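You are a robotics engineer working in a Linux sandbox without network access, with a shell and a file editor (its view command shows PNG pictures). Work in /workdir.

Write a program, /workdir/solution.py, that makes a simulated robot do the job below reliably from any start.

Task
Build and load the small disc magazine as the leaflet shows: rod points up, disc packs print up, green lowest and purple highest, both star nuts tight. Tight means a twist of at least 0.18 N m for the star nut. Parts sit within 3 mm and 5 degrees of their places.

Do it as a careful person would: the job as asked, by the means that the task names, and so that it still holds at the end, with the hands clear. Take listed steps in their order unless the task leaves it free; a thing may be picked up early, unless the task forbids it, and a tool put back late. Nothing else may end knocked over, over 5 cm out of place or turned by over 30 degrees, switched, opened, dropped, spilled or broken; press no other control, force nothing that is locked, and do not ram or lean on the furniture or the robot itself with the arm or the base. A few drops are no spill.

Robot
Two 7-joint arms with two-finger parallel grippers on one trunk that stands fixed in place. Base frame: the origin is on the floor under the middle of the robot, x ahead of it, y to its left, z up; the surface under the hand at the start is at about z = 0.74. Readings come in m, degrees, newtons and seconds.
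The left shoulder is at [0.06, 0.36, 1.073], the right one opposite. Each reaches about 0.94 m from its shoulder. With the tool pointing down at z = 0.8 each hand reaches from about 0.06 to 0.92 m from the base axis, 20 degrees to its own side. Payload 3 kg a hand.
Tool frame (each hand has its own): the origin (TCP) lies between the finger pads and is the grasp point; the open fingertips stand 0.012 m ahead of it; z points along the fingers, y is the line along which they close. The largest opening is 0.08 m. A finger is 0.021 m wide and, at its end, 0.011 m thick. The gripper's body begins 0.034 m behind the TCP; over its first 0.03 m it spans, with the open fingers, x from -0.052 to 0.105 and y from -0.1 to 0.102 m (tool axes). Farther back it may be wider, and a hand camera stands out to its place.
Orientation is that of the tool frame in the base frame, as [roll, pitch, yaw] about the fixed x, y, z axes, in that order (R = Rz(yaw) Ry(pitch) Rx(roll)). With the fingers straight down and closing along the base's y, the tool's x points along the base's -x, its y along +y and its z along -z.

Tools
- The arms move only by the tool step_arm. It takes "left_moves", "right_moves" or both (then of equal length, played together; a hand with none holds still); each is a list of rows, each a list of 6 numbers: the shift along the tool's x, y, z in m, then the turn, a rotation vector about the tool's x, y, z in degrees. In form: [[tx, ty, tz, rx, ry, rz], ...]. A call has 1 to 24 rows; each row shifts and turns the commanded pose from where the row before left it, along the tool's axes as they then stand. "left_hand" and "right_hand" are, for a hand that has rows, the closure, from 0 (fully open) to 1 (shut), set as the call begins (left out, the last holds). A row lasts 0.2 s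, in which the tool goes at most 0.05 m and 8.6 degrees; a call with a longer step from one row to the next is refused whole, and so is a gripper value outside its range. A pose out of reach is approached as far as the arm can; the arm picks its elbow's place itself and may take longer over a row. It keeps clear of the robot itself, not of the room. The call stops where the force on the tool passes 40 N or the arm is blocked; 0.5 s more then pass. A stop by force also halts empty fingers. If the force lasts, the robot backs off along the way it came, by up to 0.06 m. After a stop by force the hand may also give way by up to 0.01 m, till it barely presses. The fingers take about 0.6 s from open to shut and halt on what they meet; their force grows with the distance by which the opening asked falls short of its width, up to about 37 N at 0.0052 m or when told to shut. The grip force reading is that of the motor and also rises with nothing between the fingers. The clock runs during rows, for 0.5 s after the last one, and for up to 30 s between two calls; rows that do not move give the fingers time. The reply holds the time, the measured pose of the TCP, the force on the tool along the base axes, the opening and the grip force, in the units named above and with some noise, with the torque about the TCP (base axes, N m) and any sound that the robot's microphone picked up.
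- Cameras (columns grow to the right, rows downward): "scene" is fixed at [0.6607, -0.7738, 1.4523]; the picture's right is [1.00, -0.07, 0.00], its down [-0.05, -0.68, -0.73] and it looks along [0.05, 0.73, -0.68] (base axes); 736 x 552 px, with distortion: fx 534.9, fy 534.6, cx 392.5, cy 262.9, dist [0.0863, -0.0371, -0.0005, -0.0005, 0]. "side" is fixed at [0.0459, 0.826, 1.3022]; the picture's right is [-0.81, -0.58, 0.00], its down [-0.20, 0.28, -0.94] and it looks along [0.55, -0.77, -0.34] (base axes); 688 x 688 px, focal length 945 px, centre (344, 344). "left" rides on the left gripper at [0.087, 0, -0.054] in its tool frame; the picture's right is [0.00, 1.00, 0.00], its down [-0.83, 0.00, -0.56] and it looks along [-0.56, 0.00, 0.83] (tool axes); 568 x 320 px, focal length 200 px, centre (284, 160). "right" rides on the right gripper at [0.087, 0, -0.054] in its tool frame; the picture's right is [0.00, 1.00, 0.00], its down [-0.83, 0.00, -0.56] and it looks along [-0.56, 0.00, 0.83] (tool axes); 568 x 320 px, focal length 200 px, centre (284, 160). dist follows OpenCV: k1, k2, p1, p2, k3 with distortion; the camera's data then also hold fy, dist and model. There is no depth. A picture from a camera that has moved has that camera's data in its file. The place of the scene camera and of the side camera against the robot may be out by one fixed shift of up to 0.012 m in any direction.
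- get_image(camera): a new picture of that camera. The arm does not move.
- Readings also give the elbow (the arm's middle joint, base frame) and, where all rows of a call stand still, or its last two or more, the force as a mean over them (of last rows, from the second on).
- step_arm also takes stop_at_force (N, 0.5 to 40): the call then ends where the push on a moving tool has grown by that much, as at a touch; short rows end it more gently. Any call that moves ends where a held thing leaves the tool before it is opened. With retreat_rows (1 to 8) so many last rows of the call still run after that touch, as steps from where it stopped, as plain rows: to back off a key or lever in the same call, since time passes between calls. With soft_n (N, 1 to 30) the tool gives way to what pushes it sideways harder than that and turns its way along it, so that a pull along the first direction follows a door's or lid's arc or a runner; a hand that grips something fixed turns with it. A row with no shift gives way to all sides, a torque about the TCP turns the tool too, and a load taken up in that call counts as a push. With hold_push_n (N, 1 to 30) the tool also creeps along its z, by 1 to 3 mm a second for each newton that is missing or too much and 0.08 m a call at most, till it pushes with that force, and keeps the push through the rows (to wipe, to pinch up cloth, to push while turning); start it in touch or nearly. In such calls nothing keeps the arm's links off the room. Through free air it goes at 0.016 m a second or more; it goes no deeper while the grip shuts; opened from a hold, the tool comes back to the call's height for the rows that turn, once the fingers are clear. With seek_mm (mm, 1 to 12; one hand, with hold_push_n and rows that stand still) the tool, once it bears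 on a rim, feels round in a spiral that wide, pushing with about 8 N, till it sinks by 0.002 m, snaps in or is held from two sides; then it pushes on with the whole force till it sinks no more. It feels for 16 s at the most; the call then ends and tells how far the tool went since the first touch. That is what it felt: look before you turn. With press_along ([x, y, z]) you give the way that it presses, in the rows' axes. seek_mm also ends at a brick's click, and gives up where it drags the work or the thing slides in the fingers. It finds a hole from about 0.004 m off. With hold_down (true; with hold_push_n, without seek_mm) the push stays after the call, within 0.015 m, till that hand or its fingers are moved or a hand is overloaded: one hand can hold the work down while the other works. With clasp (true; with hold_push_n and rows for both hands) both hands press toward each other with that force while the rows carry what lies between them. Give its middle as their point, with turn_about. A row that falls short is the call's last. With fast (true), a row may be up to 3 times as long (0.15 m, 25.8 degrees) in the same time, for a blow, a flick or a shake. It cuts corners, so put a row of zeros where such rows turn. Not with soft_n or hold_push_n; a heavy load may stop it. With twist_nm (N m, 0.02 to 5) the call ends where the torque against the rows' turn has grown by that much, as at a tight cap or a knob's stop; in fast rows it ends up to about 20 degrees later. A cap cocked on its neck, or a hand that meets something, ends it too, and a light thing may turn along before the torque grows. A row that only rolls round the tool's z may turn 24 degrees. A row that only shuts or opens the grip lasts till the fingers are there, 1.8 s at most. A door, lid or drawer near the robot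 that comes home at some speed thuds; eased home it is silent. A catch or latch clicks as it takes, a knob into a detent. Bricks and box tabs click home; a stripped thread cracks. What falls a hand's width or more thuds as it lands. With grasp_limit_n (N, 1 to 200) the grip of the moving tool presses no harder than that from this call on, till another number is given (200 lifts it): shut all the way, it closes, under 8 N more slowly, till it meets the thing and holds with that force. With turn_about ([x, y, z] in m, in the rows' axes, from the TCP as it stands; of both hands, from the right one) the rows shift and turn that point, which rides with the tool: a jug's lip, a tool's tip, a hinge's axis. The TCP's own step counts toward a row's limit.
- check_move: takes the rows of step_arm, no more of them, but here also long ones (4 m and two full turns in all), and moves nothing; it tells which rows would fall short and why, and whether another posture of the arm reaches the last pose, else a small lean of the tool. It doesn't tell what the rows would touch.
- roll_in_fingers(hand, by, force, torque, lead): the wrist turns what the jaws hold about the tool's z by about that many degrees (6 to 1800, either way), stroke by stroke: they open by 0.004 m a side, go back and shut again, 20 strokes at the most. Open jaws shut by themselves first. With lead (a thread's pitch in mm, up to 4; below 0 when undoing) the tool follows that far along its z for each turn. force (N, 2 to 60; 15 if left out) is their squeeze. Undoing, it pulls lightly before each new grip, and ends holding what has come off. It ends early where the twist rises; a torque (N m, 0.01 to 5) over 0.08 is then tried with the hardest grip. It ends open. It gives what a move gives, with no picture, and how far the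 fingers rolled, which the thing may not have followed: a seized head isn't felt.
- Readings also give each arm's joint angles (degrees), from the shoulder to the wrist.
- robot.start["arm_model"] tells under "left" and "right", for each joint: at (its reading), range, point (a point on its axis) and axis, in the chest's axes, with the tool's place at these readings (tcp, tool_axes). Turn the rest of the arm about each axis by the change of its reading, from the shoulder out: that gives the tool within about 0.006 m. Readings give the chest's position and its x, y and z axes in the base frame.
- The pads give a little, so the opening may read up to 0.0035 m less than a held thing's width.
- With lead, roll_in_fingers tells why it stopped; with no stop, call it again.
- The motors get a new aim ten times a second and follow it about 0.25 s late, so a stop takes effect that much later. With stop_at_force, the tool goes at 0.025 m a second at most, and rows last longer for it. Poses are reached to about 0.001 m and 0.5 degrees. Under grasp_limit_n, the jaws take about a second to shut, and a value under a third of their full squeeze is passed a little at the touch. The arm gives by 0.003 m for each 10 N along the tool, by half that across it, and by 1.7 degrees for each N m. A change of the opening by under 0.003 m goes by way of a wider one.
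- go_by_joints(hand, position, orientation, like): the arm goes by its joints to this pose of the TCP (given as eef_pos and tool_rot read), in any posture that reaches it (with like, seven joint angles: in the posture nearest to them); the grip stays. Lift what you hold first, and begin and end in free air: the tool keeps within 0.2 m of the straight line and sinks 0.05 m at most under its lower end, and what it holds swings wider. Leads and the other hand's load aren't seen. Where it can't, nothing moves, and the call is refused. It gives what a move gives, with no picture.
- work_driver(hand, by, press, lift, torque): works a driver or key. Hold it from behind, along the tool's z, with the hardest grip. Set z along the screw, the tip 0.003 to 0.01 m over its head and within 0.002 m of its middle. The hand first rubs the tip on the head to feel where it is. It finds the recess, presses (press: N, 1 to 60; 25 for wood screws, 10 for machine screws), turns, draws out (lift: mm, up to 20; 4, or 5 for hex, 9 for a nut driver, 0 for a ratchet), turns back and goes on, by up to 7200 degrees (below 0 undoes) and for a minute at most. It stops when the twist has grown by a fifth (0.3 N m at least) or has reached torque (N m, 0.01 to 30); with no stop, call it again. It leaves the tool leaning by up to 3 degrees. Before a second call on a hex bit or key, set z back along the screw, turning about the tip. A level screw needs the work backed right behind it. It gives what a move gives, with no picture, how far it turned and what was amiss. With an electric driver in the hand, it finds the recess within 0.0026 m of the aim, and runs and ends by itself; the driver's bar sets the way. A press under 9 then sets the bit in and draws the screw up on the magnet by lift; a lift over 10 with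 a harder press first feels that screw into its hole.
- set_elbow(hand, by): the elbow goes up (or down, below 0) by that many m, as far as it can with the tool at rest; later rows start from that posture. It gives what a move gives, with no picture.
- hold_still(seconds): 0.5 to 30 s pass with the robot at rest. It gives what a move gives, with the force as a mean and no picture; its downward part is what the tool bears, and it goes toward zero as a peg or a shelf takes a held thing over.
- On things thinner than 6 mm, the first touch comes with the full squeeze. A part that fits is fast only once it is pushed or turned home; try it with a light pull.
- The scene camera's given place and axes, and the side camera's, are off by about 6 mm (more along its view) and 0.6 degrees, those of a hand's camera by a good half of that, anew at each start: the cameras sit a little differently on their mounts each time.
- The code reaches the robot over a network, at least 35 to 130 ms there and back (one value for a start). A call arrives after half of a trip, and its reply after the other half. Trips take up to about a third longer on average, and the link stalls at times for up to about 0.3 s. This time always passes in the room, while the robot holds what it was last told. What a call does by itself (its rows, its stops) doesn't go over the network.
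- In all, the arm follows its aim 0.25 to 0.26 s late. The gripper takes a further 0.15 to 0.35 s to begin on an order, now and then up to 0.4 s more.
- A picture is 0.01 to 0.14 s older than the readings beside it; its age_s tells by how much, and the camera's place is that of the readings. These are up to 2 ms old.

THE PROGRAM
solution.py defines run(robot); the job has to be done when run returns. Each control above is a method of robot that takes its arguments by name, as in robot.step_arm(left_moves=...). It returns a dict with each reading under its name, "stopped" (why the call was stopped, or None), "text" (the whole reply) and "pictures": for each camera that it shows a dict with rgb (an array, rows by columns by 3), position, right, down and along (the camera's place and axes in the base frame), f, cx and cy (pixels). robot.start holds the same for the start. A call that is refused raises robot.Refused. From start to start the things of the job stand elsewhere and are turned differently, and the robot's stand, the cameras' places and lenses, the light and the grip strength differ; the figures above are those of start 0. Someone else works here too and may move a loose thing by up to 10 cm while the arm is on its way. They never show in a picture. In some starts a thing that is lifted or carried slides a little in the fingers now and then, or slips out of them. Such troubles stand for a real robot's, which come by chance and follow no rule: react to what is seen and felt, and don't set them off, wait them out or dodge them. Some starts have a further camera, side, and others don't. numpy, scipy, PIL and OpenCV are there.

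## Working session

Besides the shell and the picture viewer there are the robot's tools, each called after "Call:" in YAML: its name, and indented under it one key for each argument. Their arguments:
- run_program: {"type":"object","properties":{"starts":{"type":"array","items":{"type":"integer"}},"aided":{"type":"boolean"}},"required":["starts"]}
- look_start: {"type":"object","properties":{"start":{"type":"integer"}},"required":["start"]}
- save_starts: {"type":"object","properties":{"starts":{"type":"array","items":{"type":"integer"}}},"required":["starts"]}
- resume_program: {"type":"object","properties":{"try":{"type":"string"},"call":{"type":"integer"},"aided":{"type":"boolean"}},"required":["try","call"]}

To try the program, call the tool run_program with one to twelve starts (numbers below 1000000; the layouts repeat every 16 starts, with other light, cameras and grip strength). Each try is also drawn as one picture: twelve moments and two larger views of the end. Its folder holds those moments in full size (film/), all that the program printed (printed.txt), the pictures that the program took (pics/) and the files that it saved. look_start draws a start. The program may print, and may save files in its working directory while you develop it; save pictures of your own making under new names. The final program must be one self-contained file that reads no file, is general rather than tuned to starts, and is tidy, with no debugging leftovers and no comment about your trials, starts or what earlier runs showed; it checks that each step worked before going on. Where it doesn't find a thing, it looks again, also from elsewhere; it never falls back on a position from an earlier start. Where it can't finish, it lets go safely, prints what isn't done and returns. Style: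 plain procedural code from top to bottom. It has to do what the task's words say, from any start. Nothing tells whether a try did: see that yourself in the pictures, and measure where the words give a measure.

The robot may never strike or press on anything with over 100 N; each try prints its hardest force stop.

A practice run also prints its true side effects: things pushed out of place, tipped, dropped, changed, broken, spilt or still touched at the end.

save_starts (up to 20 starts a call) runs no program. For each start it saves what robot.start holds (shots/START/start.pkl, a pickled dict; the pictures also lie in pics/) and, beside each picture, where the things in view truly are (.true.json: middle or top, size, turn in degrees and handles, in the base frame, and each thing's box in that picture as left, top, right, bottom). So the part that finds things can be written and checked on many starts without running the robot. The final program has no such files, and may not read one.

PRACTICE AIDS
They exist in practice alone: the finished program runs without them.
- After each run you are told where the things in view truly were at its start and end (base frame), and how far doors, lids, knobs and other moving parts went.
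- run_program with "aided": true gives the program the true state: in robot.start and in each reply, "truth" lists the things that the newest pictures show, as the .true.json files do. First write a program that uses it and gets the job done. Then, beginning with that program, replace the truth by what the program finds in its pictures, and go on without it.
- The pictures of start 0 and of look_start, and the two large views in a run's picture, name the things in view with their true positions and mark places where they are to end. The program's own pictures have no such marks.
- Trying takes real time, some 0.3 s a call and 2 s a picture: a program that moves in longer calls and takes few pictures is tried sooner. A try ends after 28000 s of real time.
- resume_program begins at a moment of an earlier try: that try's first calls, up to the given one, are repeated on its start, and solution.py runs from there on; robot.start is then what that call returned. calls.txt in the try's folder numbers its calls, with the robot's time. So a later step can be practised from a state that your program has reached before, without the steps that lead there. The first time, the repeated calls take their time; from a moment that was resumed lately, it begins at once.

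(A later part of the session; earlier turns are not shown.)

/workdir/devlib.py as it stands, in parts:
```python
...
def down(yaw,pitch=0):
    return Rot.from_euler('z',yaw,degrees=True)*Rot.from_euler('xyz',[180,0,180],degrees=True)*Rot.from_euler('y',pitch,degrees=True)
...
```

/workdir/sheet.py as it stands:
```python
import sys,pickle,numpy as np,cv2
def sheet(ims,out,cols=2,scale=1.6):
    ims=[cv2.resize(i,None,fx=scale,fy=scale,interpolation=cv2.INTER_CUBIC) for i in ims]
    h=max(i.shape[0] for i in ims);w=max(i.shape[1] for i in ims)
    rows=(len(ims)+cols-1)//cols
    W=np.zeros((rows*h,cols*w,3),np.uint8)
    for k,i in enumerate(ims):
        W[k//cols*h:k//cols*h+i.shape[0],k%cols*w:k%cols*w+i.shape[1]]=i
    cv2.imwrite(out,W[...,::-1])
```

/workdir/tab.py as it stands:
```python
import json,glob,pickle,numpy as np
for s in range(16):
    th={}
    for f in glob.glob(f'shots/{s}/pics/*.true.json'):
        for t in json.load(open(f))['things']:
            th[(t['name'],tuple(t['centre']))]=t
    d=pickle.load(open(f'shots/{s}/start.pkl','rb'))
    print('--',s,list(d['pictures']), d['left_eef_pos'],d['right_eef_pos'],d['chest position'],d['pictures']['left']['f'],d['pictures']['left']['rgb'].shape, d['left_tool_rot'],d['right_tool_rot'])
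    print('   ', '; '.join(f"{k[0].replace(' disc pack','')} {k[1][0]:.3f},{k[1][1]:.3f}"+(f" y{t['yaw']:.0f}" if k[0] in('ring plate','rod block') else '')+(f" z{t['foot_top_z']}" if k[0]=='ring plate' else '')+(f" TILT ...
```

```bash
cd /workdir; cat ba0.py; cat solution.py; python tab.py | head -200
```

```text
import numpy as np, cv2, pickle
from scipy.spatial.transform import Rotation as Rot
from scipy.optimize import least_squares
from scipy.ndimage import map_coordinates, gaussian_filter
from sheet import sheet
s=pickle.load(open('runs/003_start0/shots.pkl','rb'))
views=[s[i] for i in (0,1,2,3,4,5,6,7,12,18,21,22,23)]
names=['x','y','yaw','top','bx','by','px','py','pz','z0','bore','hx','hy','hr','post','pr','sh','st','sr','f','sx','sy','sz','scr']
v0=dict(x=.7385,y=-.033,yaw=0,top=.77,bx=.034,by=.065,px=.049,py=.087,pz=.745,z0=.74,bore=.0135,hx=.018,hy=.025,hr=.0056,post=.052,pr=.0065,sh=.842,st=.858,sr=.003,f=199.6,sx=.042,sy=.08,sz=.748,scr=.0045)
sc=dict((n,.001) for n in names);sc['yaw']=.01;sc['f']=1
def unpack(q):
    return {n:v0[n]+q[i]*sc[n] for i,n in enumerate(names)},{'left':q[len(names):len(names)+6],'right':q[len(names)+6:]}
def cam(view,c):
    h,_,p,_=view
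    R=np.c_[p['right'],p['down'],p['along']];R=Rot.from_matrix(R).as_matrix()
    return p['position']+R@c[h][:3]*.001, R@Rot.from_rotvec(c[h][3:]*.005).as_matrix()
def proj(o,R,f,X):
    Y=(X-o)@R;return np.c_[284+f*Y[:,0]/Y[:,2],160+f*Y[:,1]/Y[:,2]]-.5
def model(v,o):
    # returns points, outward normals(3d), polarity(+1 brighter outside), tag
    P=[];N=[];S=[];T=[]
    a=v['yaw'];A=np.array([[np.cos(a),-np.sin(a),0],[np.sin(a),np.cos(a),0],[0,0,1]]);c=np.array([v['x'],v['y'],0])
    ol=(o-c)@A
    def add(p,n,s,t):
        P.append(p);N.append(np.broadcast_to(n,p.shape));S.append(np.full(len(p),s));T.extend([t]*len(p))
    def circ(x,y,z,r,k,s,t):
        u=np.linspace(0,2*np.pi,k,endpoint=False);n=np.c_[np.cos(u),np.sin(u),0*u];add(n*r+[x,y,z],n,s,t)
    circ(0,0,v['top'],v['bore'],32,1,'bore')
    for i in(-1,1):
        for j in(-1,1):
            circ(i*v['hx'],j*v['hy'],v['top'],v['hr'],14,1,'hole')
            circ(i*v['sx'],j*v['sy'],v['sz'],v['scr'],10,-1,'screw')
    def box(hx,hy,zt,zb,s,t):
        for i in(-1,1):
            u=np.linspace(-.85,.85,24);z=zb if i*ol[0]>hx and zb else zt
            add(np.c_[0*u+i*hx,u*hy,0*u+z],np.array([i,0,0.]),s,t)
            u=np.linspace(-.75,.75,14);z=zb if i*ol[1]>hy and zb else zt
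            add(np.c_[u*hx,0*u+i*hy,0*u+z],np.array([0,i,0.]),s,t)
    box(v['bx'],v['by'],v['top'],None,-1,'block');box(v['px'],v['py'],v['pz'],v['z0'],1,'plate')
    for j in(-1,1):
        pc=np.array([0,j*v['post'],0]);d=pc-ol;d[2]=0;d/=np.linalg.norm(d);n=np.array([-d[1],d[0],0])
        for k in(-1,1):
            z=np.linspace(v['sh']-.03,v['sh']-.003,8);add(pc+k*n*v['pr']+np.c_[0*z,0*z,z],k*n,0,'post')
        u=np.linspace(-1.2,1.2,7)[:,None];m=d*np.cos(u)+n*np.sin(u)
        add(pc+m*v['sr']+[0,0,v['st']],m,0,'stud')
        u=np.r_[np.linspace(-1.4,-.8,3),np.linspace(.8,1.4,3),np.linspace(2.2,4.1,6)][:,None];m=d*np.cos(u)+n*np.sin(u)
        add(pc+m*v['pr']+[0,0,v['sh']],m,0,'shoulder')
    return np.vstack(P)@A.T+c,np.vstack(N)@A.T,np.concatenate(S),np.array(T)
q=np.zeros(len(names)+12)
G=[gaussian_filter(w[2]['rgb'].astype(float),(.7,.7,0)) for w in views]
for it,L in enumerate([8,6,4,3,3,2,2,2]):
    v,c=unpack(q);M=[]
    for w,g in zip(views,G):
        o,R=cam(w,c);P,N,S,T=model(v,o)
        uv=proj(o,R,v['f'],P);tan=np.cross(N,[0,0,1.]);tan[T=='post']=[0,0,1]
        t=proj(o,R,v['f'],P+tan*1e-4)-uv;n=np.c_[-t[:,1],t[:,0]];n/=np.linalg.norm(n,axis=1)[:,None]
        n*=np.sign(np.sum(n*(proj(o,R,v['f'],P+N*1e-4)-uv),1))[:,None]
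        d=np.arange(-L-1,L+1.01,.25);X=uv[:,None]+n[:,None]*d[None,:,None]
        pr=np.stack([map_coordinates(g[...,k],[X[...,1],X[...,0]],order=1,mode='nearest') for k in range(3)],-1)
        gr=pr[:,4:]-pr[:,:-4];e=np.where(S[:,None]==0,np.linalg.norm(gr,axis=2)/1.7,S[:,None]*gr.mean(2));dd=d[2:-2]
        k=e.argmax(1);ok=(k>0)&(k<len(dd)-1)&(e.max(1)>5)&(uv[:,0]>3)&(uv[:,0]<564)&(uv[:,1]>3)&(uv[:,1]<215)
        k=np.clip(k,1,len(dd)-2);i=np.arange(len(k));a,b,cc=e[i,k-1],e[i,k],e[i,k+1]
        off=dd[k]+.25*.5*(a-cc)/np.minimum(a-2*b+cc,-1e-6)
        if it<3: ok&=np.isin(T,['bore','hole','block','plate'])
        M.append((uv+n*off[:,None],n,ok,T,uv))
    free=np.ones(len(q))*(.02 if it>=2 else 3);free[:3]=.01;free[len(names):]=.05;free[names.index('z0')]=10
    def res(q):
        v,c=unpack(q);r=[]
        for w,(m,n,ok,T,_) in zip(views,M):
            o,R=cam(w,c);P=model(v,o)[0];r.append(np.sum((proj(o,R,v['f'],P)-m)*n,1)[ok])
        return np.r_[np.concatenate(r),q*free]
    sol=least_squares(res,q,loss='soft_l1' if it<4 else 'cauchy',f_scale=.4,max_nfev=15);q=sol.x
    print(it,np.median(abs(sol.fun)))
v,c=unpack(q);print({k:round(float(x),5) for k,x in v.items()});print({k:np.round(x,2) for k,x in c.items()})
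ims=[]
for w,(m,n,ok,T,uv) in zip(views,M):
    r=np.sum((uv-m)*n,1);print(w[0],{t:round(float(np.median(abs(r[ok&(T==t)]))),2) for t in set(T.tolist()) if (ok&(T==t)).any()})
    cx,cy=uv[T=='bore'].mean(0).astype(int);im=cv2.resize(w[2]['rgb'],None,fx=3,fy=3,interpolation=cv2.INTER_CUBIC)
    for a in uv: cv2.circle(im,tuple(np.round((a+.5)*3-.5).astype(int)),1,(255,0,0),-1)
    x0=np.clip(cx*3-330,0,1704-660);y0=np.clip(cy*3-240,0,960-520);ims.append(im[y0:y0+520,x0:x0+660])
sheet([ims[i] for i in(2,3,5,9,11,12)],'v/a.png',3,.95)
print('per view')
for w,(m,n,ok,T,_) in zip(views,M):
    o,R=cam(w,c);P=model(v,o)[0]
    def r2(e): return np.sum((proj(o+e[:3]*.001,R,v['f'],P)-m)*n,1)[ok]
    so=least_squares(r2,np.zeros(3),loss='cauchy',f_scale=.4)
    r=w[1];h=w[0]
    Rt=Rot.from_euler('xyz',r[h+'_tool_rot'],degrees=True)
    print(h,np.round(so.x,2),round(np.median(abs(so.fun)),2),'cam in tool',np.round(Rt.inv().apply(w[2]['position']-np.array(r[h+'_eef_pos']))*1000,1),w[2]['age_s'],r[h+'_joint angles'])
import sys; sys.path.insert(0,'/workdir')
from devlib import *
import devlib,io,contextlib
def run(robot):
    D=Dev(robot);B=np.array([.7301,-.03]);h='right'
    def pick(h,xy,z,R,w,zup=.93):
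      with contextlib.redirect_stdout(io.StringIO()):
        D.go(h,[*xy,zup],R,**{h+'_hand':float(1-w/.08)});D.go(h,[*xy,z+.03],R,pad=2);D.go(h,[*xy,z],R,step=.015,pad=2);settle(D,h,[*xy,z],R)
      grip(D,h,0)
      with contextlib.redirect_stdout(io.StringIO()):up(D,h,zup)
    def place(h,xy,z0,z1,R,w,name,zup=.93,f=6):
        with contextlib.redirect_stdout(io.StringIO()):
            D.go(h,[*xy,zup],R);D.go(h,[*xy,z0],R,step=.03,pad=2)
        settle(D,h,[*xy,z0],R);lower(D,h,z1,f);truth(D,name)
    pick(h,[.747,-.152],.7605,down(108),.045)
    truth(D,'star nut')
    place(h,B+[0,-.052],.892,.87,down(20),None,'star nut',f=3)
    D.shot('side');D.shot('right')
    for i in range(3):
        D.r=robot.roll_in_fingers(hand=h,by=1800,force=15,torque=.25,lead=1.0)
        print([l for l in D.r['text'].split('\n') if not l.startswith(('left','chest'))]);truth(D,'star nut')
        print([k for k in D.r if not k.startswith(('left','right','chest'))])
        D.shot('side')
        if D.r['stopped']:break
    up(D,h,.93);D.shot('right')
-- 0 ['scene', 'right', 'left', 'side'] [0.5563, 0.1699, 1.04] [0.5777, -0.2317, 1.1144] [-0.0001, 0.0, 1.073] 199.6 (320, 568, 3) [-180.0, 0.0, -180.0] [180.0, 0.0, 180.0]
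    coarse 0.693,-0.297; fine 0.660,-0.192; lift cylinder 0.653,0.130; lift plate 0.643,0.060; medium 0.787,-0.256; ring plate 0.756,-0.410 y160 z[0.74, 0.75]; rod block 0.836,0.192 y-53; star nut 0.747,-0.152; star nut 0.867,-0.063
-- 1 ['scene', 'right', 'left', 'side'] [0.498, 0.3191, 1.101] [0.5344, -0.1601, 1.0729] [-0.0, 0.0001, 1.073] 199.6 (320, 568, 3) [-180.0, 0.0, 180.0] [180.0, 0.0, -180.0]
    coarse 0.665,0.026; fine 0.680,-0.105; lift cylinder 0.836,0.159; lift plate 0.899,0.305; medium 0.615,0.209; ring plate 0.819,-0.057 y86 z[0.74, 0.75]; star nut 0.661,0.121; star nut 0.893,0.152
-- 2 ['scene', 'right', 'left', 'side'] [0.5403, 0.2293, 1.0991] [0.5532, -0.1739, 1.138] [-0.0, -0.0, 1.0731] 199.6 (320, 568, 3) [180.0, 0.0, 180.0] [-180.0, 0.0, 179.9]
    coarse 0.861,-0.240; fine 0.667,-0.045; lift cylinder 0.564,0.291; lift plate 0.689,0.350; medium 0.644,0.115; ring plate 0.657,-0.346 y-109 z[0.74, 0.75]; rod block 0.804,0.313 y-84; star nut 0.603,0.044; star nut 0.716,0.248
-- 3 ['scene', 'right', 'left', 'side'] [0.5989, 0.2967, 1.114] [0.506, -0.2028, 1.0503] [-0.0001, -0.0, 1.073] 199.6 (320, 568, 3) [-180.0, 0.0, 180.0] [-180.0, 0.0, -180.0]
    coarse 0.849,-0.463; fine 0.628,-0.198; lift cylinder 0.666,0.201; lift plate 0.615,-0.084; medium 0.735,-0.328; ring plate 0.864,-0.126 y-2 z[0.74, 0.75]; rod block 0.810,0.215 y-64; star nut 0.590,-0.396; star nut 0.772,-0.235
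-- 4 ['scene', 'right', 'left', 'side'] [0.5459, 0.1881, 1.0761] [0.4677, -0.232, 1.0879] [0.0, 0.0, 1.0729] 199.6 (320, 568, 3) [-180.0, 0.0, 180.0] [-180.0, 0.0, 180.0]
    coarse 0.627,-0.232; fine 0.648,-0.104; lift cylinder 0.599,-0.017; lift plate 0.805,0.005; medium 0.654,0.125; ring plate 0.806,-0.177 y101 z[0.74, 0.75]; rod block 0.712,0.286 y-82; star nut 0.797,0.079; star nut 0.900,0.094
-- 5 ['scene', 'right', 'left', 'side'] [0.6132, 0.2828, 1.0845] [0.5716, -0.2585, 1.1331] [-0.0001, 0.0, 1.073] 199.6 (320, 568, 3) [180.0, 0.0, 180.0] [180.0, 0.0, 180.0]
    coarse 0.823,-0.063; fine 0.592,-0.268; lift cylinder 0.569,0.000; lift plate 0.676,0.235; medium 0.562,0.188; ring plate 0.652,-0.033 y103 z[0.74, 0.75]; rod block 0.851,0.306 y-120; star nut 0.618,0.111; star nut 0.795,-0.158
-- 6 ['scene', 'right', 'left', 'side'] [0.6304, 0.2599, 1.1307] [0.6178, -0.2657, 1.1406] [-0.0, -0.0, 1.073] 199.6 (320, 568, 3) [180.0, 0.0, -180.0] [180.0, 0.0, -180.0]
    coarse 0.722,-0.422; fine 0.738,-0.330; lift cylinder 0.764,0.231; lift plate 0.717,0.138; medium 0.664,-0.306; ring plate 0.654,-0.138 y-64 z[0.74, 0.75]; rod block 0.847,0.157 y-97; star nut 0.752,-0.166; star nut 0.811,-0.142
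-- 7 ['scene', 'right', 'left', 'side'] [0.5613, 0.1629, 1.0876] [0.5089, -0.3285, 1.1165] [-0.0001, -0.0, 1.073] 199.6 (320, 568, 3) [-180.0, 0.0, -180.0] [180.0, 0.0, -180.0]
    coarse 0.612,-0.314; fine 0.634,-0.084; lift cylinder 0.798,-0.074; lift plate 0.718,0.069; medium 0.839,-0.342; ring plate 0.671,-0.539 y139 z[0.74, 0.75]; rod block 0.831,0.100 y-97; star nut 0.693,-0.346; star nut 0.791,-0.415
-- 8 ['scene', 'right', 'left', 'side'] [0.5706, 0.3339, 1.1188] [0.5811, -0.2829, 1.0487] [0.0, 0.0, 1.0728] 199.6 (320, 568, 3) [180.0, 0.0, 180.0] [-180.0, 0.0, -180.0]
    coarse 0.887,-0.413; fine 0.655,-0.040; lift cylinder 0.641,0.148; lift plate 0.594,0.229; medium 0.697,-0.312; ring plate 0.830,-0.155 y30 z[0.74, 0.75]; star nut 0.685,-0.136; star nut 0.852,0.063
-- 9 ['scene', 'right', 'left', 'side'] [0.6534, 0.2215, 1.0462] [0.4908, -0.2049, 1.0939] [0.0003, 0.0, 1.0731] 199.6 (320, 568, 3) [180.0, 0.0, -180.0] [180.0, 0.0, -180.0]
    coarse 0.740,-0.529; fine 0.675,-0.268; lift cylinder 0.693,0.234; lift plate 0.594,-0.036; medium 0.801,-0.396; ring plate 0.858,-0.166 y118 z[0.74, 0.75]; rod block 0.742,0.078 y-108; star nut 0.589,-0.543; star nut 0.892,-0.414
-- 10 ['scene', 'right', 'left', 'side'] [0.618, 0.2493, 1.1121] [0.5316, -0.1771, 1.0316] [0.0, -0.0001, 1.0729] 199.6 (320, 568, 3) [180.0, 0.0, 180.0] [-180.0, 0.0, -180.0]
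    coarse 0.598,-0.433; fine 0.773,-0.236; lift cylinder 0.865,0.229; lift plate 0.663,0.319; medium 0.603,0.100; ring plate 0.662,-0.137 y97 z[0.74, 0.75]; rod block 0.798,0.242 y-91; star nut 0.633,-0.025; star nut 0.848,-0.241
-- 11 ['scene', 'right', 'left', 'side'] [0.6505, 0.2561, 1.0928] [0.5569, -0.2103, 1.1091] [0.0001, -0.0, 1.0731] 199.6 (320, 568, 3) [180.0, 0.0, 179.9] [-180.0, 0.0, 180.0]
    coarse 0.598,-0.009; fine 0.862,-0.334; lift cylinder 0.638,0.148; lift plate 0.599,0.285; medium 0.753,-0.118; ring plate 0.886,-0.111 y61 z[0.74, 0.75]; rod block 0.793,0.212 y-120; star nut 0.807,0.060; star nut 0.880,0.062
-- 12 ['scene', 'right', 'left', 'side'] [0.586, 0.2034, 1.0514] [0.5838, -0.337, 1.0504] [0.0001, -0.0002, 1.073] 199.6 (320, 568, 3) [-180.0, 0.0, 180.0] [180.0, 0.0, -180.0]
    coarse 0.726,-0.166; fine 0.607,-0.192; lift cylinder 0.650,0.045; lift plate 0.833,0.182; medium 0.588,0.120; ring plate 0.728,-0.244 y-179 z[0.74, 0.75]; rod block 0.718,0.161 y-91; star nut 0.706,-0.368; star nut 0.850,-0.229
-- 13 ['scene', 'right', 'left', 'side'] [0.4818, 0.6993, 1.0615] [0.4774, -0.2751, 1.0826] [0.0, -0.0001, 1.0727] 199.6 (320, 568, 3) [-180.0, 0.0, 180.0] [-180.0, 0.0, 180.0]
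    coarse 0.686,-0.434; fine 0.913,-0.154; lift cylinder 0.776,-0.183; lift plate 0.565,0.045; medium 0.667,0.098; ring plate 0.644,-0.151 y-84 z[0.74, 0.75]; star nut 0.815,-0.315; star nut 0.874,0.038; vane block 0.635,0.940
-- 14 ['scene', 'right', 'left', 'side'] [0.5903, 0.2446, 1.1404] [0.563, -0.271, 1.0629] [-0.0, 0.0001, 1.073] 199.6 (320, 568, 3) [-180.0, 0.0, 180.0] [-180.0, 0.0, 180.0]
    coarse 0.622,0.006; fine 0.608,-0.149; lift cylinder 0.596,0.069; lift plate 0.585,0.133; medium 0.813,0.032; ring plate 0.748,-0.217 y10 z[0.74, 0.75]; star nut 0.624,-0.254; star nut 0.818,-0.099
-- 15 ['scene', 'right', 'left', 'side'] [0.5866, 0.2963, 1.0429] [0.5515, -0.1817, 1.0474] [-0.0001, 0.0003, 1.073] 199.6 (320, 568, 3) [180.0, 0.0, 179.9] [-180.0, 0.0, 180.0]
    coarse 0.745,-0.353; fine 0.586,-0.240; lift cylinder 0.942,0.304; lift plate 0.589,0.289; medium 0.932,-0.226; ring plate 0.772,-0.159 y-67 z[0.74, 0.75]; rod block 0.802,0.307 y-92; star nut 0.606,-0.006; star nut 0.809,0.025
```

View /workdir/start0/pics/000_scene.png

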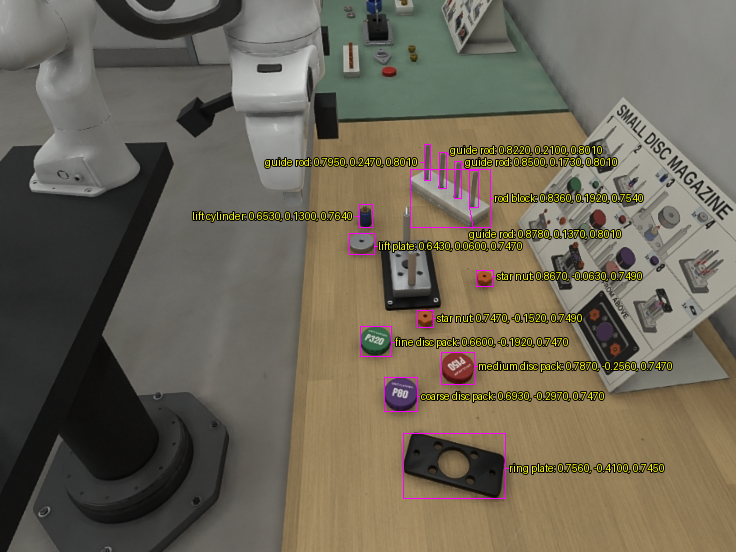

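```bash
cd /workdir; python -c "
import pickle,cv2
from sheet import sheet
ims=[]
for s in range(16):
    d=pickle.load(open(f'shots/{s}/start.pkl','rb'));ims.append(d['pictures']['scene']['rgb'])
sheet(ims[:8],'v/s1.png',3,.9);sheet(ims[8:],'v/s2.png',3,.9)
s=pickle.load(open('runs/003_start0/shots.pkl','rb'));print(len(s))
sheet([x[2]['rgb'] for x in s],'v/s3.png',4,.85)
for x in s: print(x[0],x[1][x[0]+'_eef_pos'],x[1][x[0]+'_tool_rot'])
d=pickle.load(open('shots/0/start.pkl','rb'));print(d['arm_model']);print(d['text'] if 'text' in d else d.keys())
"; cat shots/0/pics/000_scene.true.json | head -80
```

```text
26
right [0.7428, -0.0488, 1.0012] [-179.9, -0.1, 179.9]
right [0.7422, -0.0482, 0.9199] [180.0, 0.0, 180.0]
right [0.7705, -0.0458, 0.8905] [180.0, -0.1, 180.0]
right [0.7426, -0.0489, 0.9191] [-179.6, 0.2, -135.0]
right [0.7417, -0.0481, 0.9185] [179.7, 0.2, -89.7]
right [0.7423, -0.0475, 0.8919] [-179.8, 0.2, -90.2]
right [0.7423, -0.0479, 0.9204] [-179.9, 0.0, 134.9]
right [0.7424, -0.0479, 0.9198] [-179.9, -0.1, 90.0]
right [0.7577, -0.4076, 0.9192] [-179.8, 0.0, -180.0]
right [0.756, -0.4111, 0.821] [-179.8, 0.0, -180.0]
right [0.7548, -0.4118, 0.8009] [-179.9, 0.0, -119.7]
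right [0.6932, -0.2959, 0.8013] [179.6, 0.1, 179.7]
right [0.7478, -0.1513, 0.9187] [-179.8, -0.4, -179.9]
right [0.7476, -0.1722, 0.8002] [-179.6, 0.0, -89.8]
right [0.7463, -0.1723, 0.9483] [180.0, 0.1, -90.1]
right [0.502, -0.3004, 1.0025] [-180.0, -0.3, 179.8]
left [0.8236, 0.2033, 0.9198] [180.0, 0.0, 179.9]
left [0.8187, 0.1988, 0.8861] [-179.9, -0.1, -142.4]
left [0.6993, 0.2017, 0.9183] [179.9, 0.2, 179.7]
left [0.6515, 0.1292, 0.8418] [179.8, -0.4, 179.8]
left [0.6443, 0.0896, 0.8096] [179.8, 0.1, 179.8]
left [0.6434, 0.0906, 0.9306] [-179.7, 0.1, -179.7]
left [0.7407, -0.0486, 0.9289] [180.0, -0.3, 179.9]
left [0.7423, -0.0467, 0.931] [179.8, 0.0, 90.0]
{"time_s": 0.0, "things": [{"name": "lift cylinder", "centre": [0.653, 0.13, 0.764], "size": [0.026, 0.026, 0.049], "yaw": 120.0, "tilt": 0, "foot_top_z": [0.74, 0.789], "box": [359, 204, 372, 227]}, {"name": "lift plate", "centre": [0.643, 0.06, 0.747], "size": [0.05, 0.05, 0.014], "yaw": -76.0, "tilt": 0, "foot_top_z": [0.74, 0.754], "box": [349, 233, 374, 254]}, {"name": "guide rod", "centre": [0.795, 0.247, 0.801], "size": [0.01, 0.01, 0.106], "yaw": -53.0, "tilt": 0, "foot_top_z": [0.748, 0.854], "box": [424, 144, 430, 180]}, {"name": "guide rod", "centre": [0.822, 0.21, 0.801], "size": [0.01, 0.01, 0.106], "yaw": -53.0, "tilt": 0, "foot_top_z": [0.748, 0.854], "box": [439, 152, 446, 188]}, {"name": "guide rod", "centre": [0.85, 0.173, 0.801], "size": [0.01, 0.01, 0.106], "yaw": -53.0, "tilt": 0, "foot_top_z": [0.748, 0.854], "box": [454, 161, 461, 198]}, {"name": "guide rod", "centre": [0.878, 0.137, 0.801], "size": [0.01, 0.01, 0.106], "yaw": -53.0, "tilt": 0, "foot_top_z": [0.748, 0.854], "box": [469, 170, 478, 207]}, {"name": "fine disc pack", "centre": [0.66, -0.192, 0.747], "size": [0.05, 0.05, 0.015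], "yaw": -25.0, "tilt": 0, "foot_top_z": [0.74, 0.755], "box": [360, 326, 391, 356]}, {"name": "medium disc pack", "centre": [0.787, -0.256, 0.747], "size": [0.05, 0.05, 0.015], "yaw": -148.0, "tilt": 0, "foot_top_z": [0.74, 0.755], "box": [441, 352, 474, 384]}, {"name": "coarse disc pack", "centre": [0.693, -0.297, 0.747], "size": [0.05, 0.05, 0.015], "yaw": -18.0, "tilt": 0, "foot_top_z": [0.74, 0.755], "box": [384, 377, 417, 411]}, {"name": "ring plate", "centre": [0.756, -0.41, 0.745], "size": [0.132, 0.058, 0.01], "yaw": 160.0, "tilt": 0, "foot_top_z": [0.74, 0.75], "box": [403, 433, 505, 498]}, {"name": "star nut", "centre": [0.747, -0.152, 0.749], "size": [0.03, 0.03, 0.018], "yaw": -12.0, "tilt": 0, "foot_top_z": [0.74, 0.758], "box": [417, 310, 433, 327]}, {"name": "star nut", "centre": [0.867, -0.063, 0.749], "size": [0.03, 0.03, 0.018], "yaw": -118.0, "tilt": 0, "foot_top_z": [0.74, 0.758], "box": [476, 270, 493, 286]}, {"name": "rod block", "centre": [0.836, 0.192, 0.754], "size": [0.19, 0.06, 0.028], "yaw": -53.0, "tilt": 0, "foot_top_z": [0.74, 0.768], "box": [410, 169, 490, 227]}]}Traceback (most recent call last):
  File "<string>", line 10, in <module>
    for x in s: print(x[0],x[1][x[0]+'_eef_pos'],x[1][x[0]+'_tool_rot'])
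                           ~~~~^^^^^^^^^^^^^^^^^
KeyError: 'scene_eef_pos'
```

View /workdir/v/s1.png

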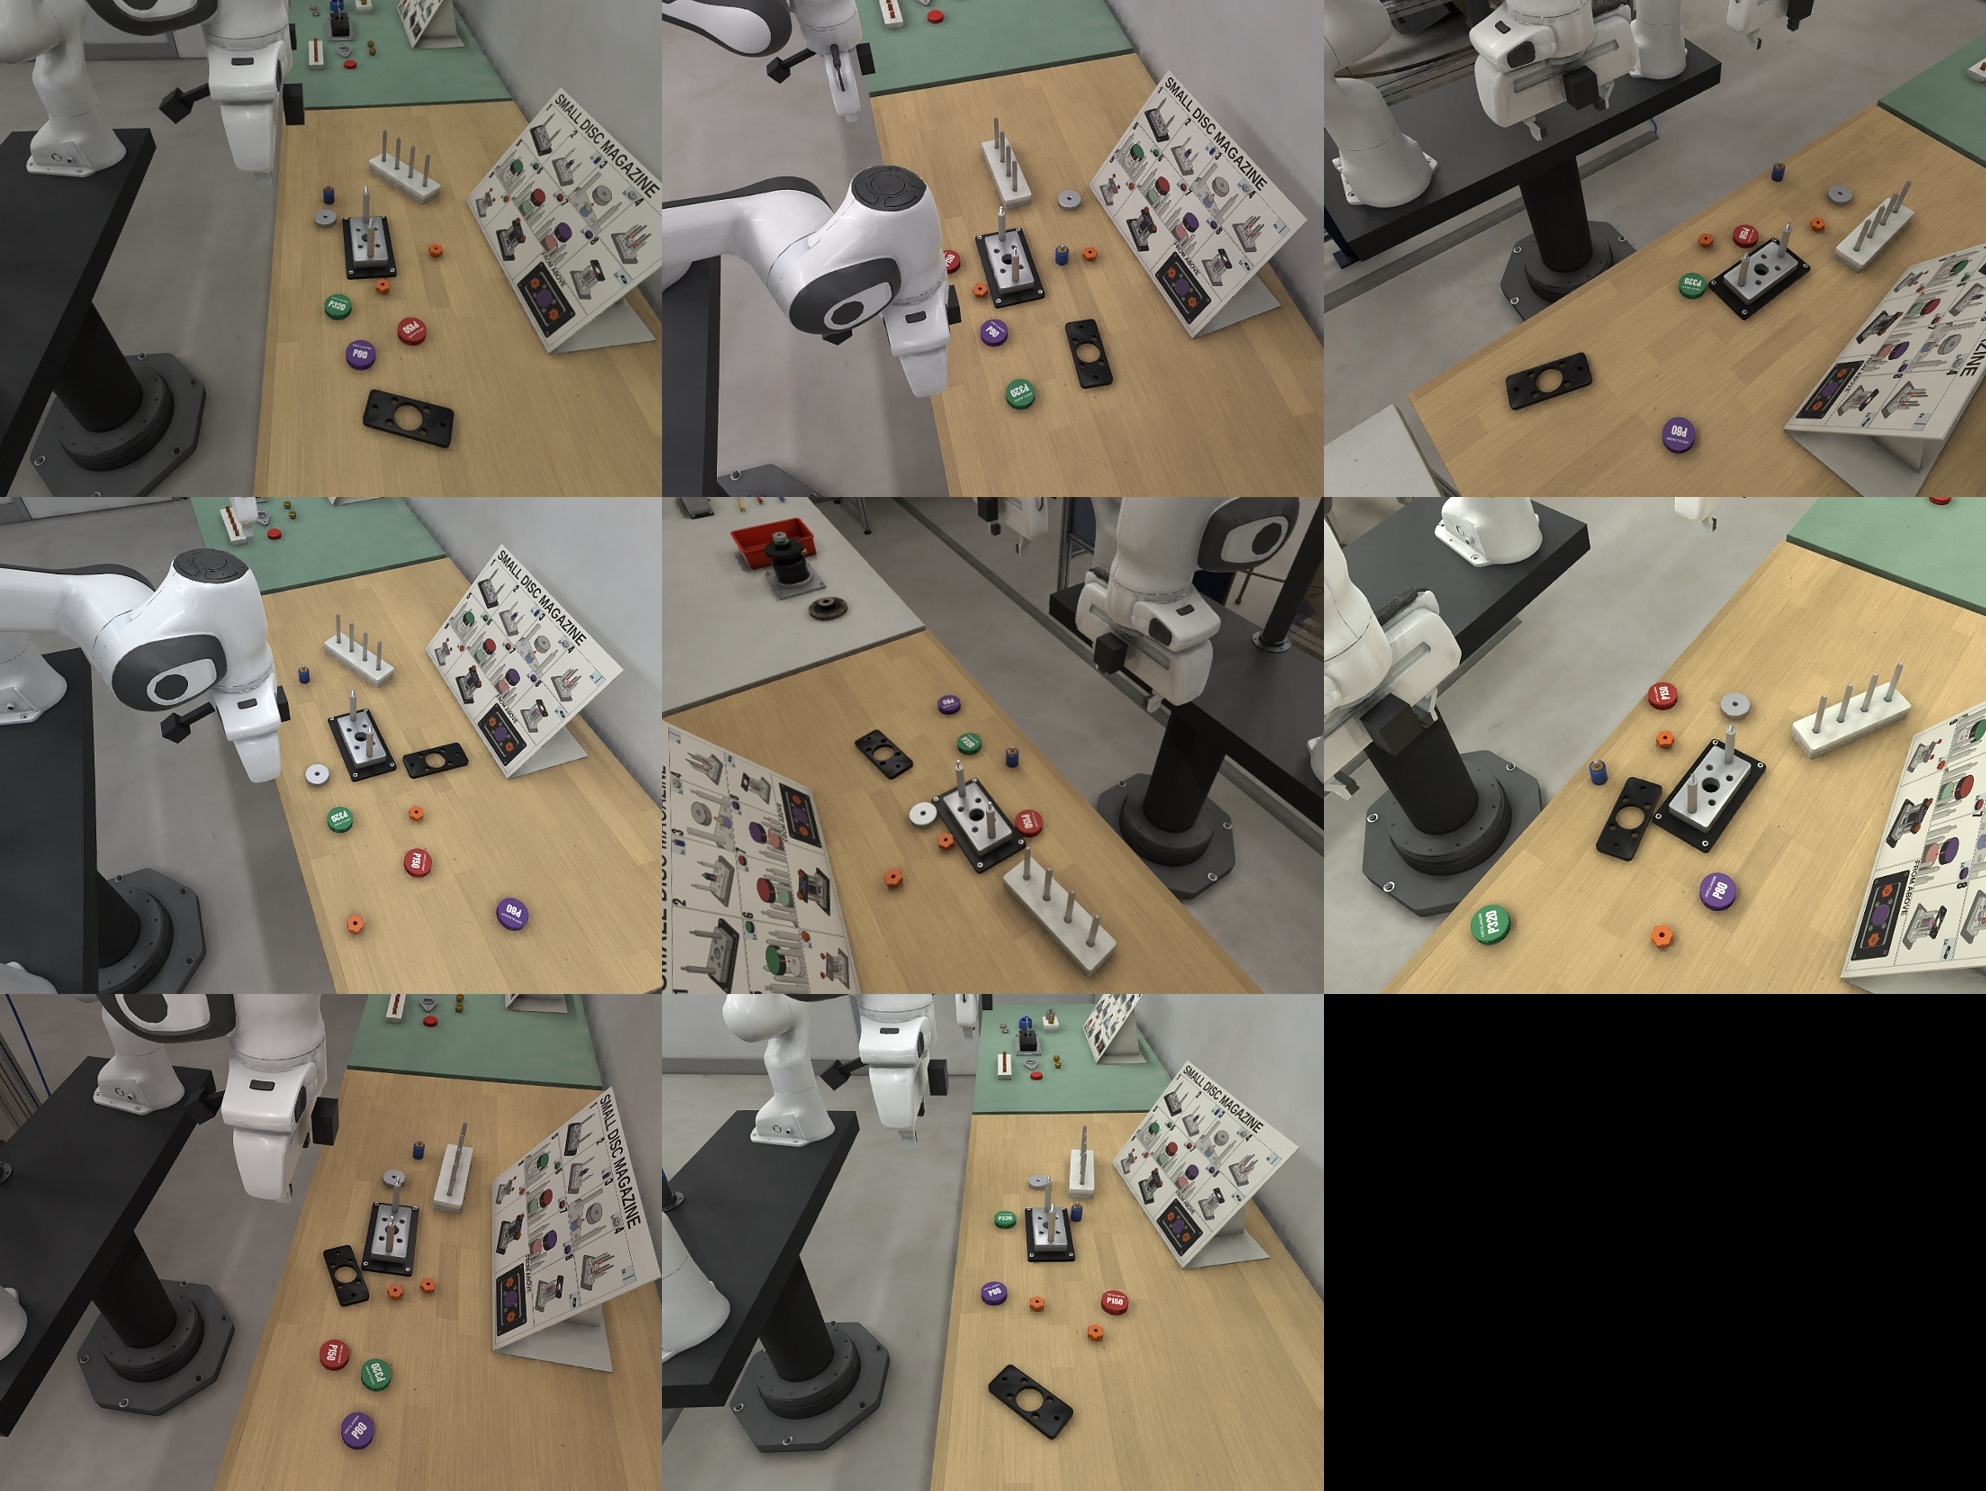

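View /workdir/v/s3.png

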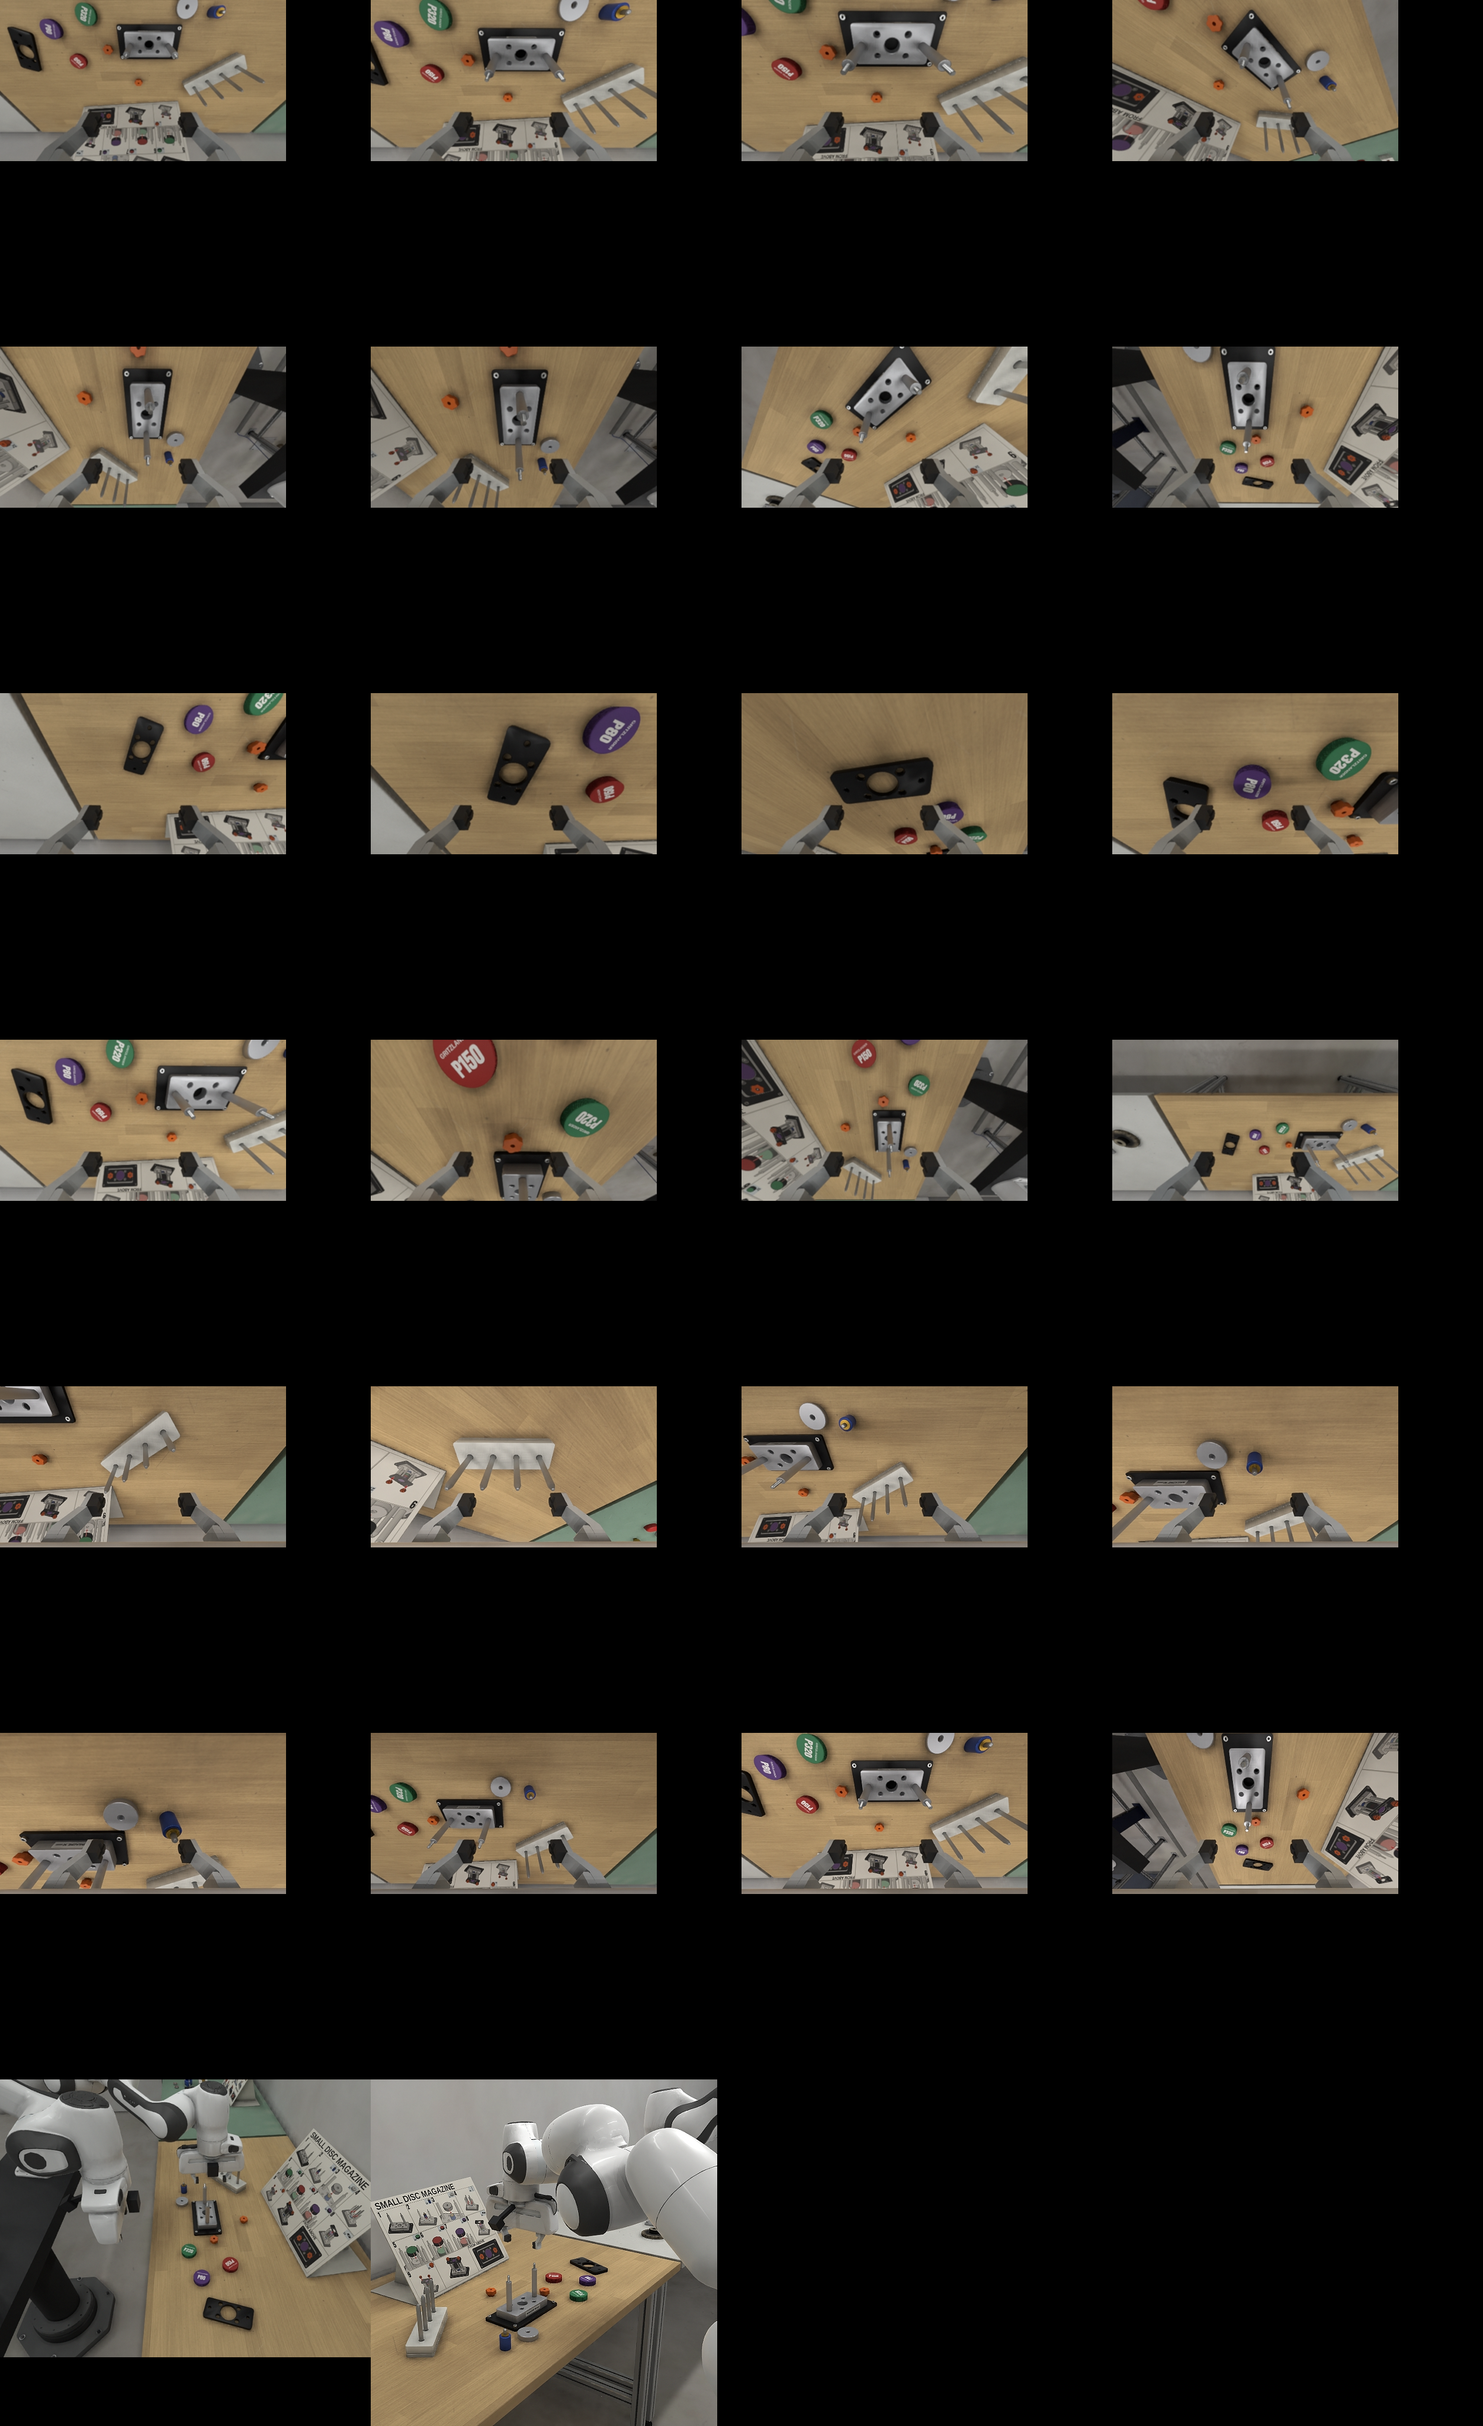

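```bash
cd /workdir; python -c "
import pickle,cv2
d=pickle.load(open('shots/0/start.pkl','rb'));print(d['arm_model']);print(d.keys())
"
```

```text
{'left': {'at': [16.09, -0.91, 4.83, 124.4, 0.09, 56.51, 20.85], 'range': [[-164.0, 164.0], [-99.0, 99.0], [-164.0, 164.0], [6.0, 174.0], [-164.0, 164.0], [-33.0, 179.0], [-209.0, 119.0]], 'point': [[0.06, 0.36, 0.0], [0.06, 0.36, 0.0], [0.0552, 0.3614, 0.316], [0.1322, 0.3319, 0.3173], [0.4739, 0.2015, 0.1742], [0.4739, 0.2015, 0.1742], [0.5561, 0.1701, 0.0672]], 'axis': [[0.0, 0.0, -1.0], [0.2772, 0.9608, 0.0], [0.0153, -0.0044, -0.9999], [0.3572, 0.934, 0.0013], [-0.7793, 0.2972, 0.5518], [0.3564, 0.9343, 0.0001], [-0.0001, 0.0, 1.0]], 'slides': [False, False, False, False, False, False, False], 'tcp': [0.5562, 0.1701, -0.0328], 'tool_axes': [[-1.0, 0.0004, -0.0001], [0.0004, 1.0, 0.0], [0.0001, 0.0, -1.0]]}, 'right': {'at': [8.66, -4.14, 5.14, 116.91, 0.4, 67.21, 13.65], 'range': [[-164.0, 164.0], [-99.0, 99.0], [-164.0, 164.0], [6.0, 174.0], [-164.0, 164.0], [-33.0, 179.0], [-209.0, 119.0]], 'point': [[0.06, -0.36, 0.0], [0.06, -0.36, 0.0], [0.0375, -0.3634, 0.3152], [0.1174, -0.3438, 0.3211], [0.4923, -0.2523, 0.2484], [0.4923, -0.2523, 0.2484], [0.5779, -0.2315, 0.1414]], 'axis': [[0.0, 0.0, 1.0], [-0.1506, 0.9886, 0.0], [-0.0713, -0.0109, 0.9974], [-0.2383, 0.9712, -0.0065], [0.896, 0.2173, -0.3873], [-0.2357, 0.9718, 0.0], [0.0, 0.0, -1.0]], 'slides': [False, False, False, False, False, False, False], 'tcp': [0.5778, -0.2315, 0.0414], 'tool_axes': [[-1.0, 0.0003, 0.0], [0.0003, 1.0, 0.0], [0.0, 0.0, -1.0]]}}
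dict_keys(['stopped', 'text', 'time', 'left_eef_pos', 'left_tool_rot', 'left_contact_force', 'left_torque', 'left_width', 'left_grasp_force', 'left_joint angles', 'left_elbow', 'right_eef_pos', 'right_tool_rot', 'right_contact_force', 'right_torque', 'right_width', 'right_grasp_force', 'right_joint angles', 'right_elbow', 'chest position', 'chest axes', 'pictures', 'arm_model'])
```

```bash
cd /workdir; cat > harness.py <<'EOF'
import pickle, time
class Log:
    """development only: records every call and reply"""
    def __init__(s, robot):
        s._r=robot; s.start=robot.start; s.Refused=robot.Refused; s._f=open('log.pkl','wb'); s.n=0; s.last=robot.start
        pickle.dump(('start',{},robot.start),s._f)
    def __getattr__(s,name):
        def call(**kw):
            s.n+=1
            r=getattr(s._r,name)(**kw)
            s.last=r
            pickle.dump((name,kw,r),s._f); s._f.flush()
            return r
        return call
def load(path):
    out=[]
    with open(path+'/log.pkl','rb') as f:
        while True:
            try: out.append(pickle.load(f))
            except EOFError: return out
def pictures(path):
    """(camera, readings, picture, truth)"""
    out=[];rd=None
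    for n,kw,r in load(path):
        if 'left_eef_pos' in r: rd=r
        if n=='get_image': out.append((kw['camera'],rd,r['pictures'][kw['camera']],r.get('truth')))
    return out
EOF
cat > motion.py <<'EOF'
import numpy as np
from scipy.spatial.transform import Rotation

HANDS = {"left": 1, "right": -1}
ARM, WRIST_OFFSET, HAND_LENGTH = 0.716, 0.088, 0.207
STILL = [0.0] * 6
state = {}


def turned(poses):
    """Rotation matrices of tool poses [x, y, z, roll, pitch, yaw]; zero angles point straight down."""
    angles = np.asarray(poses, float)[..., 3:] * [1, -1, 1] + [180, 0, 180]
    return Rotation.from_euler("xyz", angles.reshape(-1, 3), degrees=True).as_matrix().reshape(angles.shape + (3,))


def wrap(angle):
    return (angle + 180) % 360 - 180


def shoulder(hand):
    return np.array([0.06, 0.36 * HANDS[hand], 1.073])


def bearing(hand, places):
    away = np.asarray(places)[..., :2] - shoulder(hand)[:2]
    return np.degrees(np.arctan2(away[..., 1], away[..., 0]))


def unwound(hand, poses, near=-45):
    poses = np.array(poses, float)
    middle = bearing(hand, poses) + HANDS[hand] * near
    poses[..., 5] = middle + wrap(poses[..., 5] - middle)
    return poses


def pose(hand):
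    now = state["reading"]
    roll, pitch, yaw = now[hand + "_tool_rot"]
    return unwound(hand, [*now[hand + "_eef_pos"], wrap(roll - 180), -pitch, yaw - 180], now[hand + "_joint angles"][6])


def wrist(hand, poses):
    axis = turned(poses)[..., 2]
    flange = np.asarray(poses)[..., :3] - HAND_LENGTH * axis
    out = flange - shoulder(hand)
    out -= axis * np.sum(out * axis, -1, keepdims=True)
    return flange - WRIST_OFFSET * out / np.linalg.norm(out, axis=-1, keepdims=True)


def spare_reach(hand, poses):
    return ARM - np.linalg.norm(wrist(hand, poses) - shoulder(hand), axis=-1)


def within_reach(hand, poses, spare=0.0):
    poses = np.array(poses, float)
    heading = np.radians(bearing(hand, poses))
    for _ in range(3):
        short = np.maximum(spare - spare_reach(hand, poses), 0)
        poses[..., 0] -= short * np.cos(heading)
        poses[..., 1] -= short * np.sin(heading)
    return poses


def call(name, **arguments):
    reply = getattr(state["robot"], name)(**arguments)
    if "left_eef_pos" in reply:
        state["reading"] = reply
    return reply


def rows_along(way):
    axes = turned(way)
    shifts = np.einsum("nij,ni->nj", axes[:-1], np.diff(way[:, :3], axis=0))
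    turns = Rotation.from_matrix(axes[:-1].transpose(0, 2, 1) @ axes[1:]).as_rotvec(degrees=True)
    return np.c_[shifts, turns].tolist()


def move(hand, goal, step=0.04, rest=0, **options):
    way = np.linspace(pose(hand), unwound(hand, goal), 60)
    way[1:-1] = within_reach(hand, way[1:-1], min(0.02, *spare_reach(hand, way[[0, -1]])))
    change = np.diff(way, axis=0)
    effort = np.maximum(np.linalg.norm(change[:, :3], axis=1) / step, np.abs(change[:, 3:]).sum(1) / 8)
    effort = np.r_[0, np.cumsum(effort + 1e-9)]
    marks = np.linspace(0, effort[-1], int(effort[-1]) + 2)
    rows = rows_along(np.column_stack([np.interp(marks, effort, column) for column in way.T])) + [STILL] * rest
    for first in range(0, len(rows), 24):
        if call("step_arm", **{hand + "_moves": rows[first:first + 24]}, **options)["stopped"]:
            return False
    return True
EOF
cat > solution.py <<'EOF'
import sys; sys.path.insert(0,'/workdir')
from harness import Log
from motion import *
import time
def run(robot):
    robot=Log(robot);state.update(robot=robot,reading=robot.start);t=time.time()
    for h,y in (('left',.40),('right',-.16),('right',-.44),('left',.12)):
        g=[.66,y,1.0,0,12,0]
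        ok=move(h,g,rest=2);call('get_image',camera=h);print(h,ok,np.round(pose(h)-g,4),round(time.time()-t,1))
    call('get_image',camera='scene')
EOF
```

```text
(no output)
```

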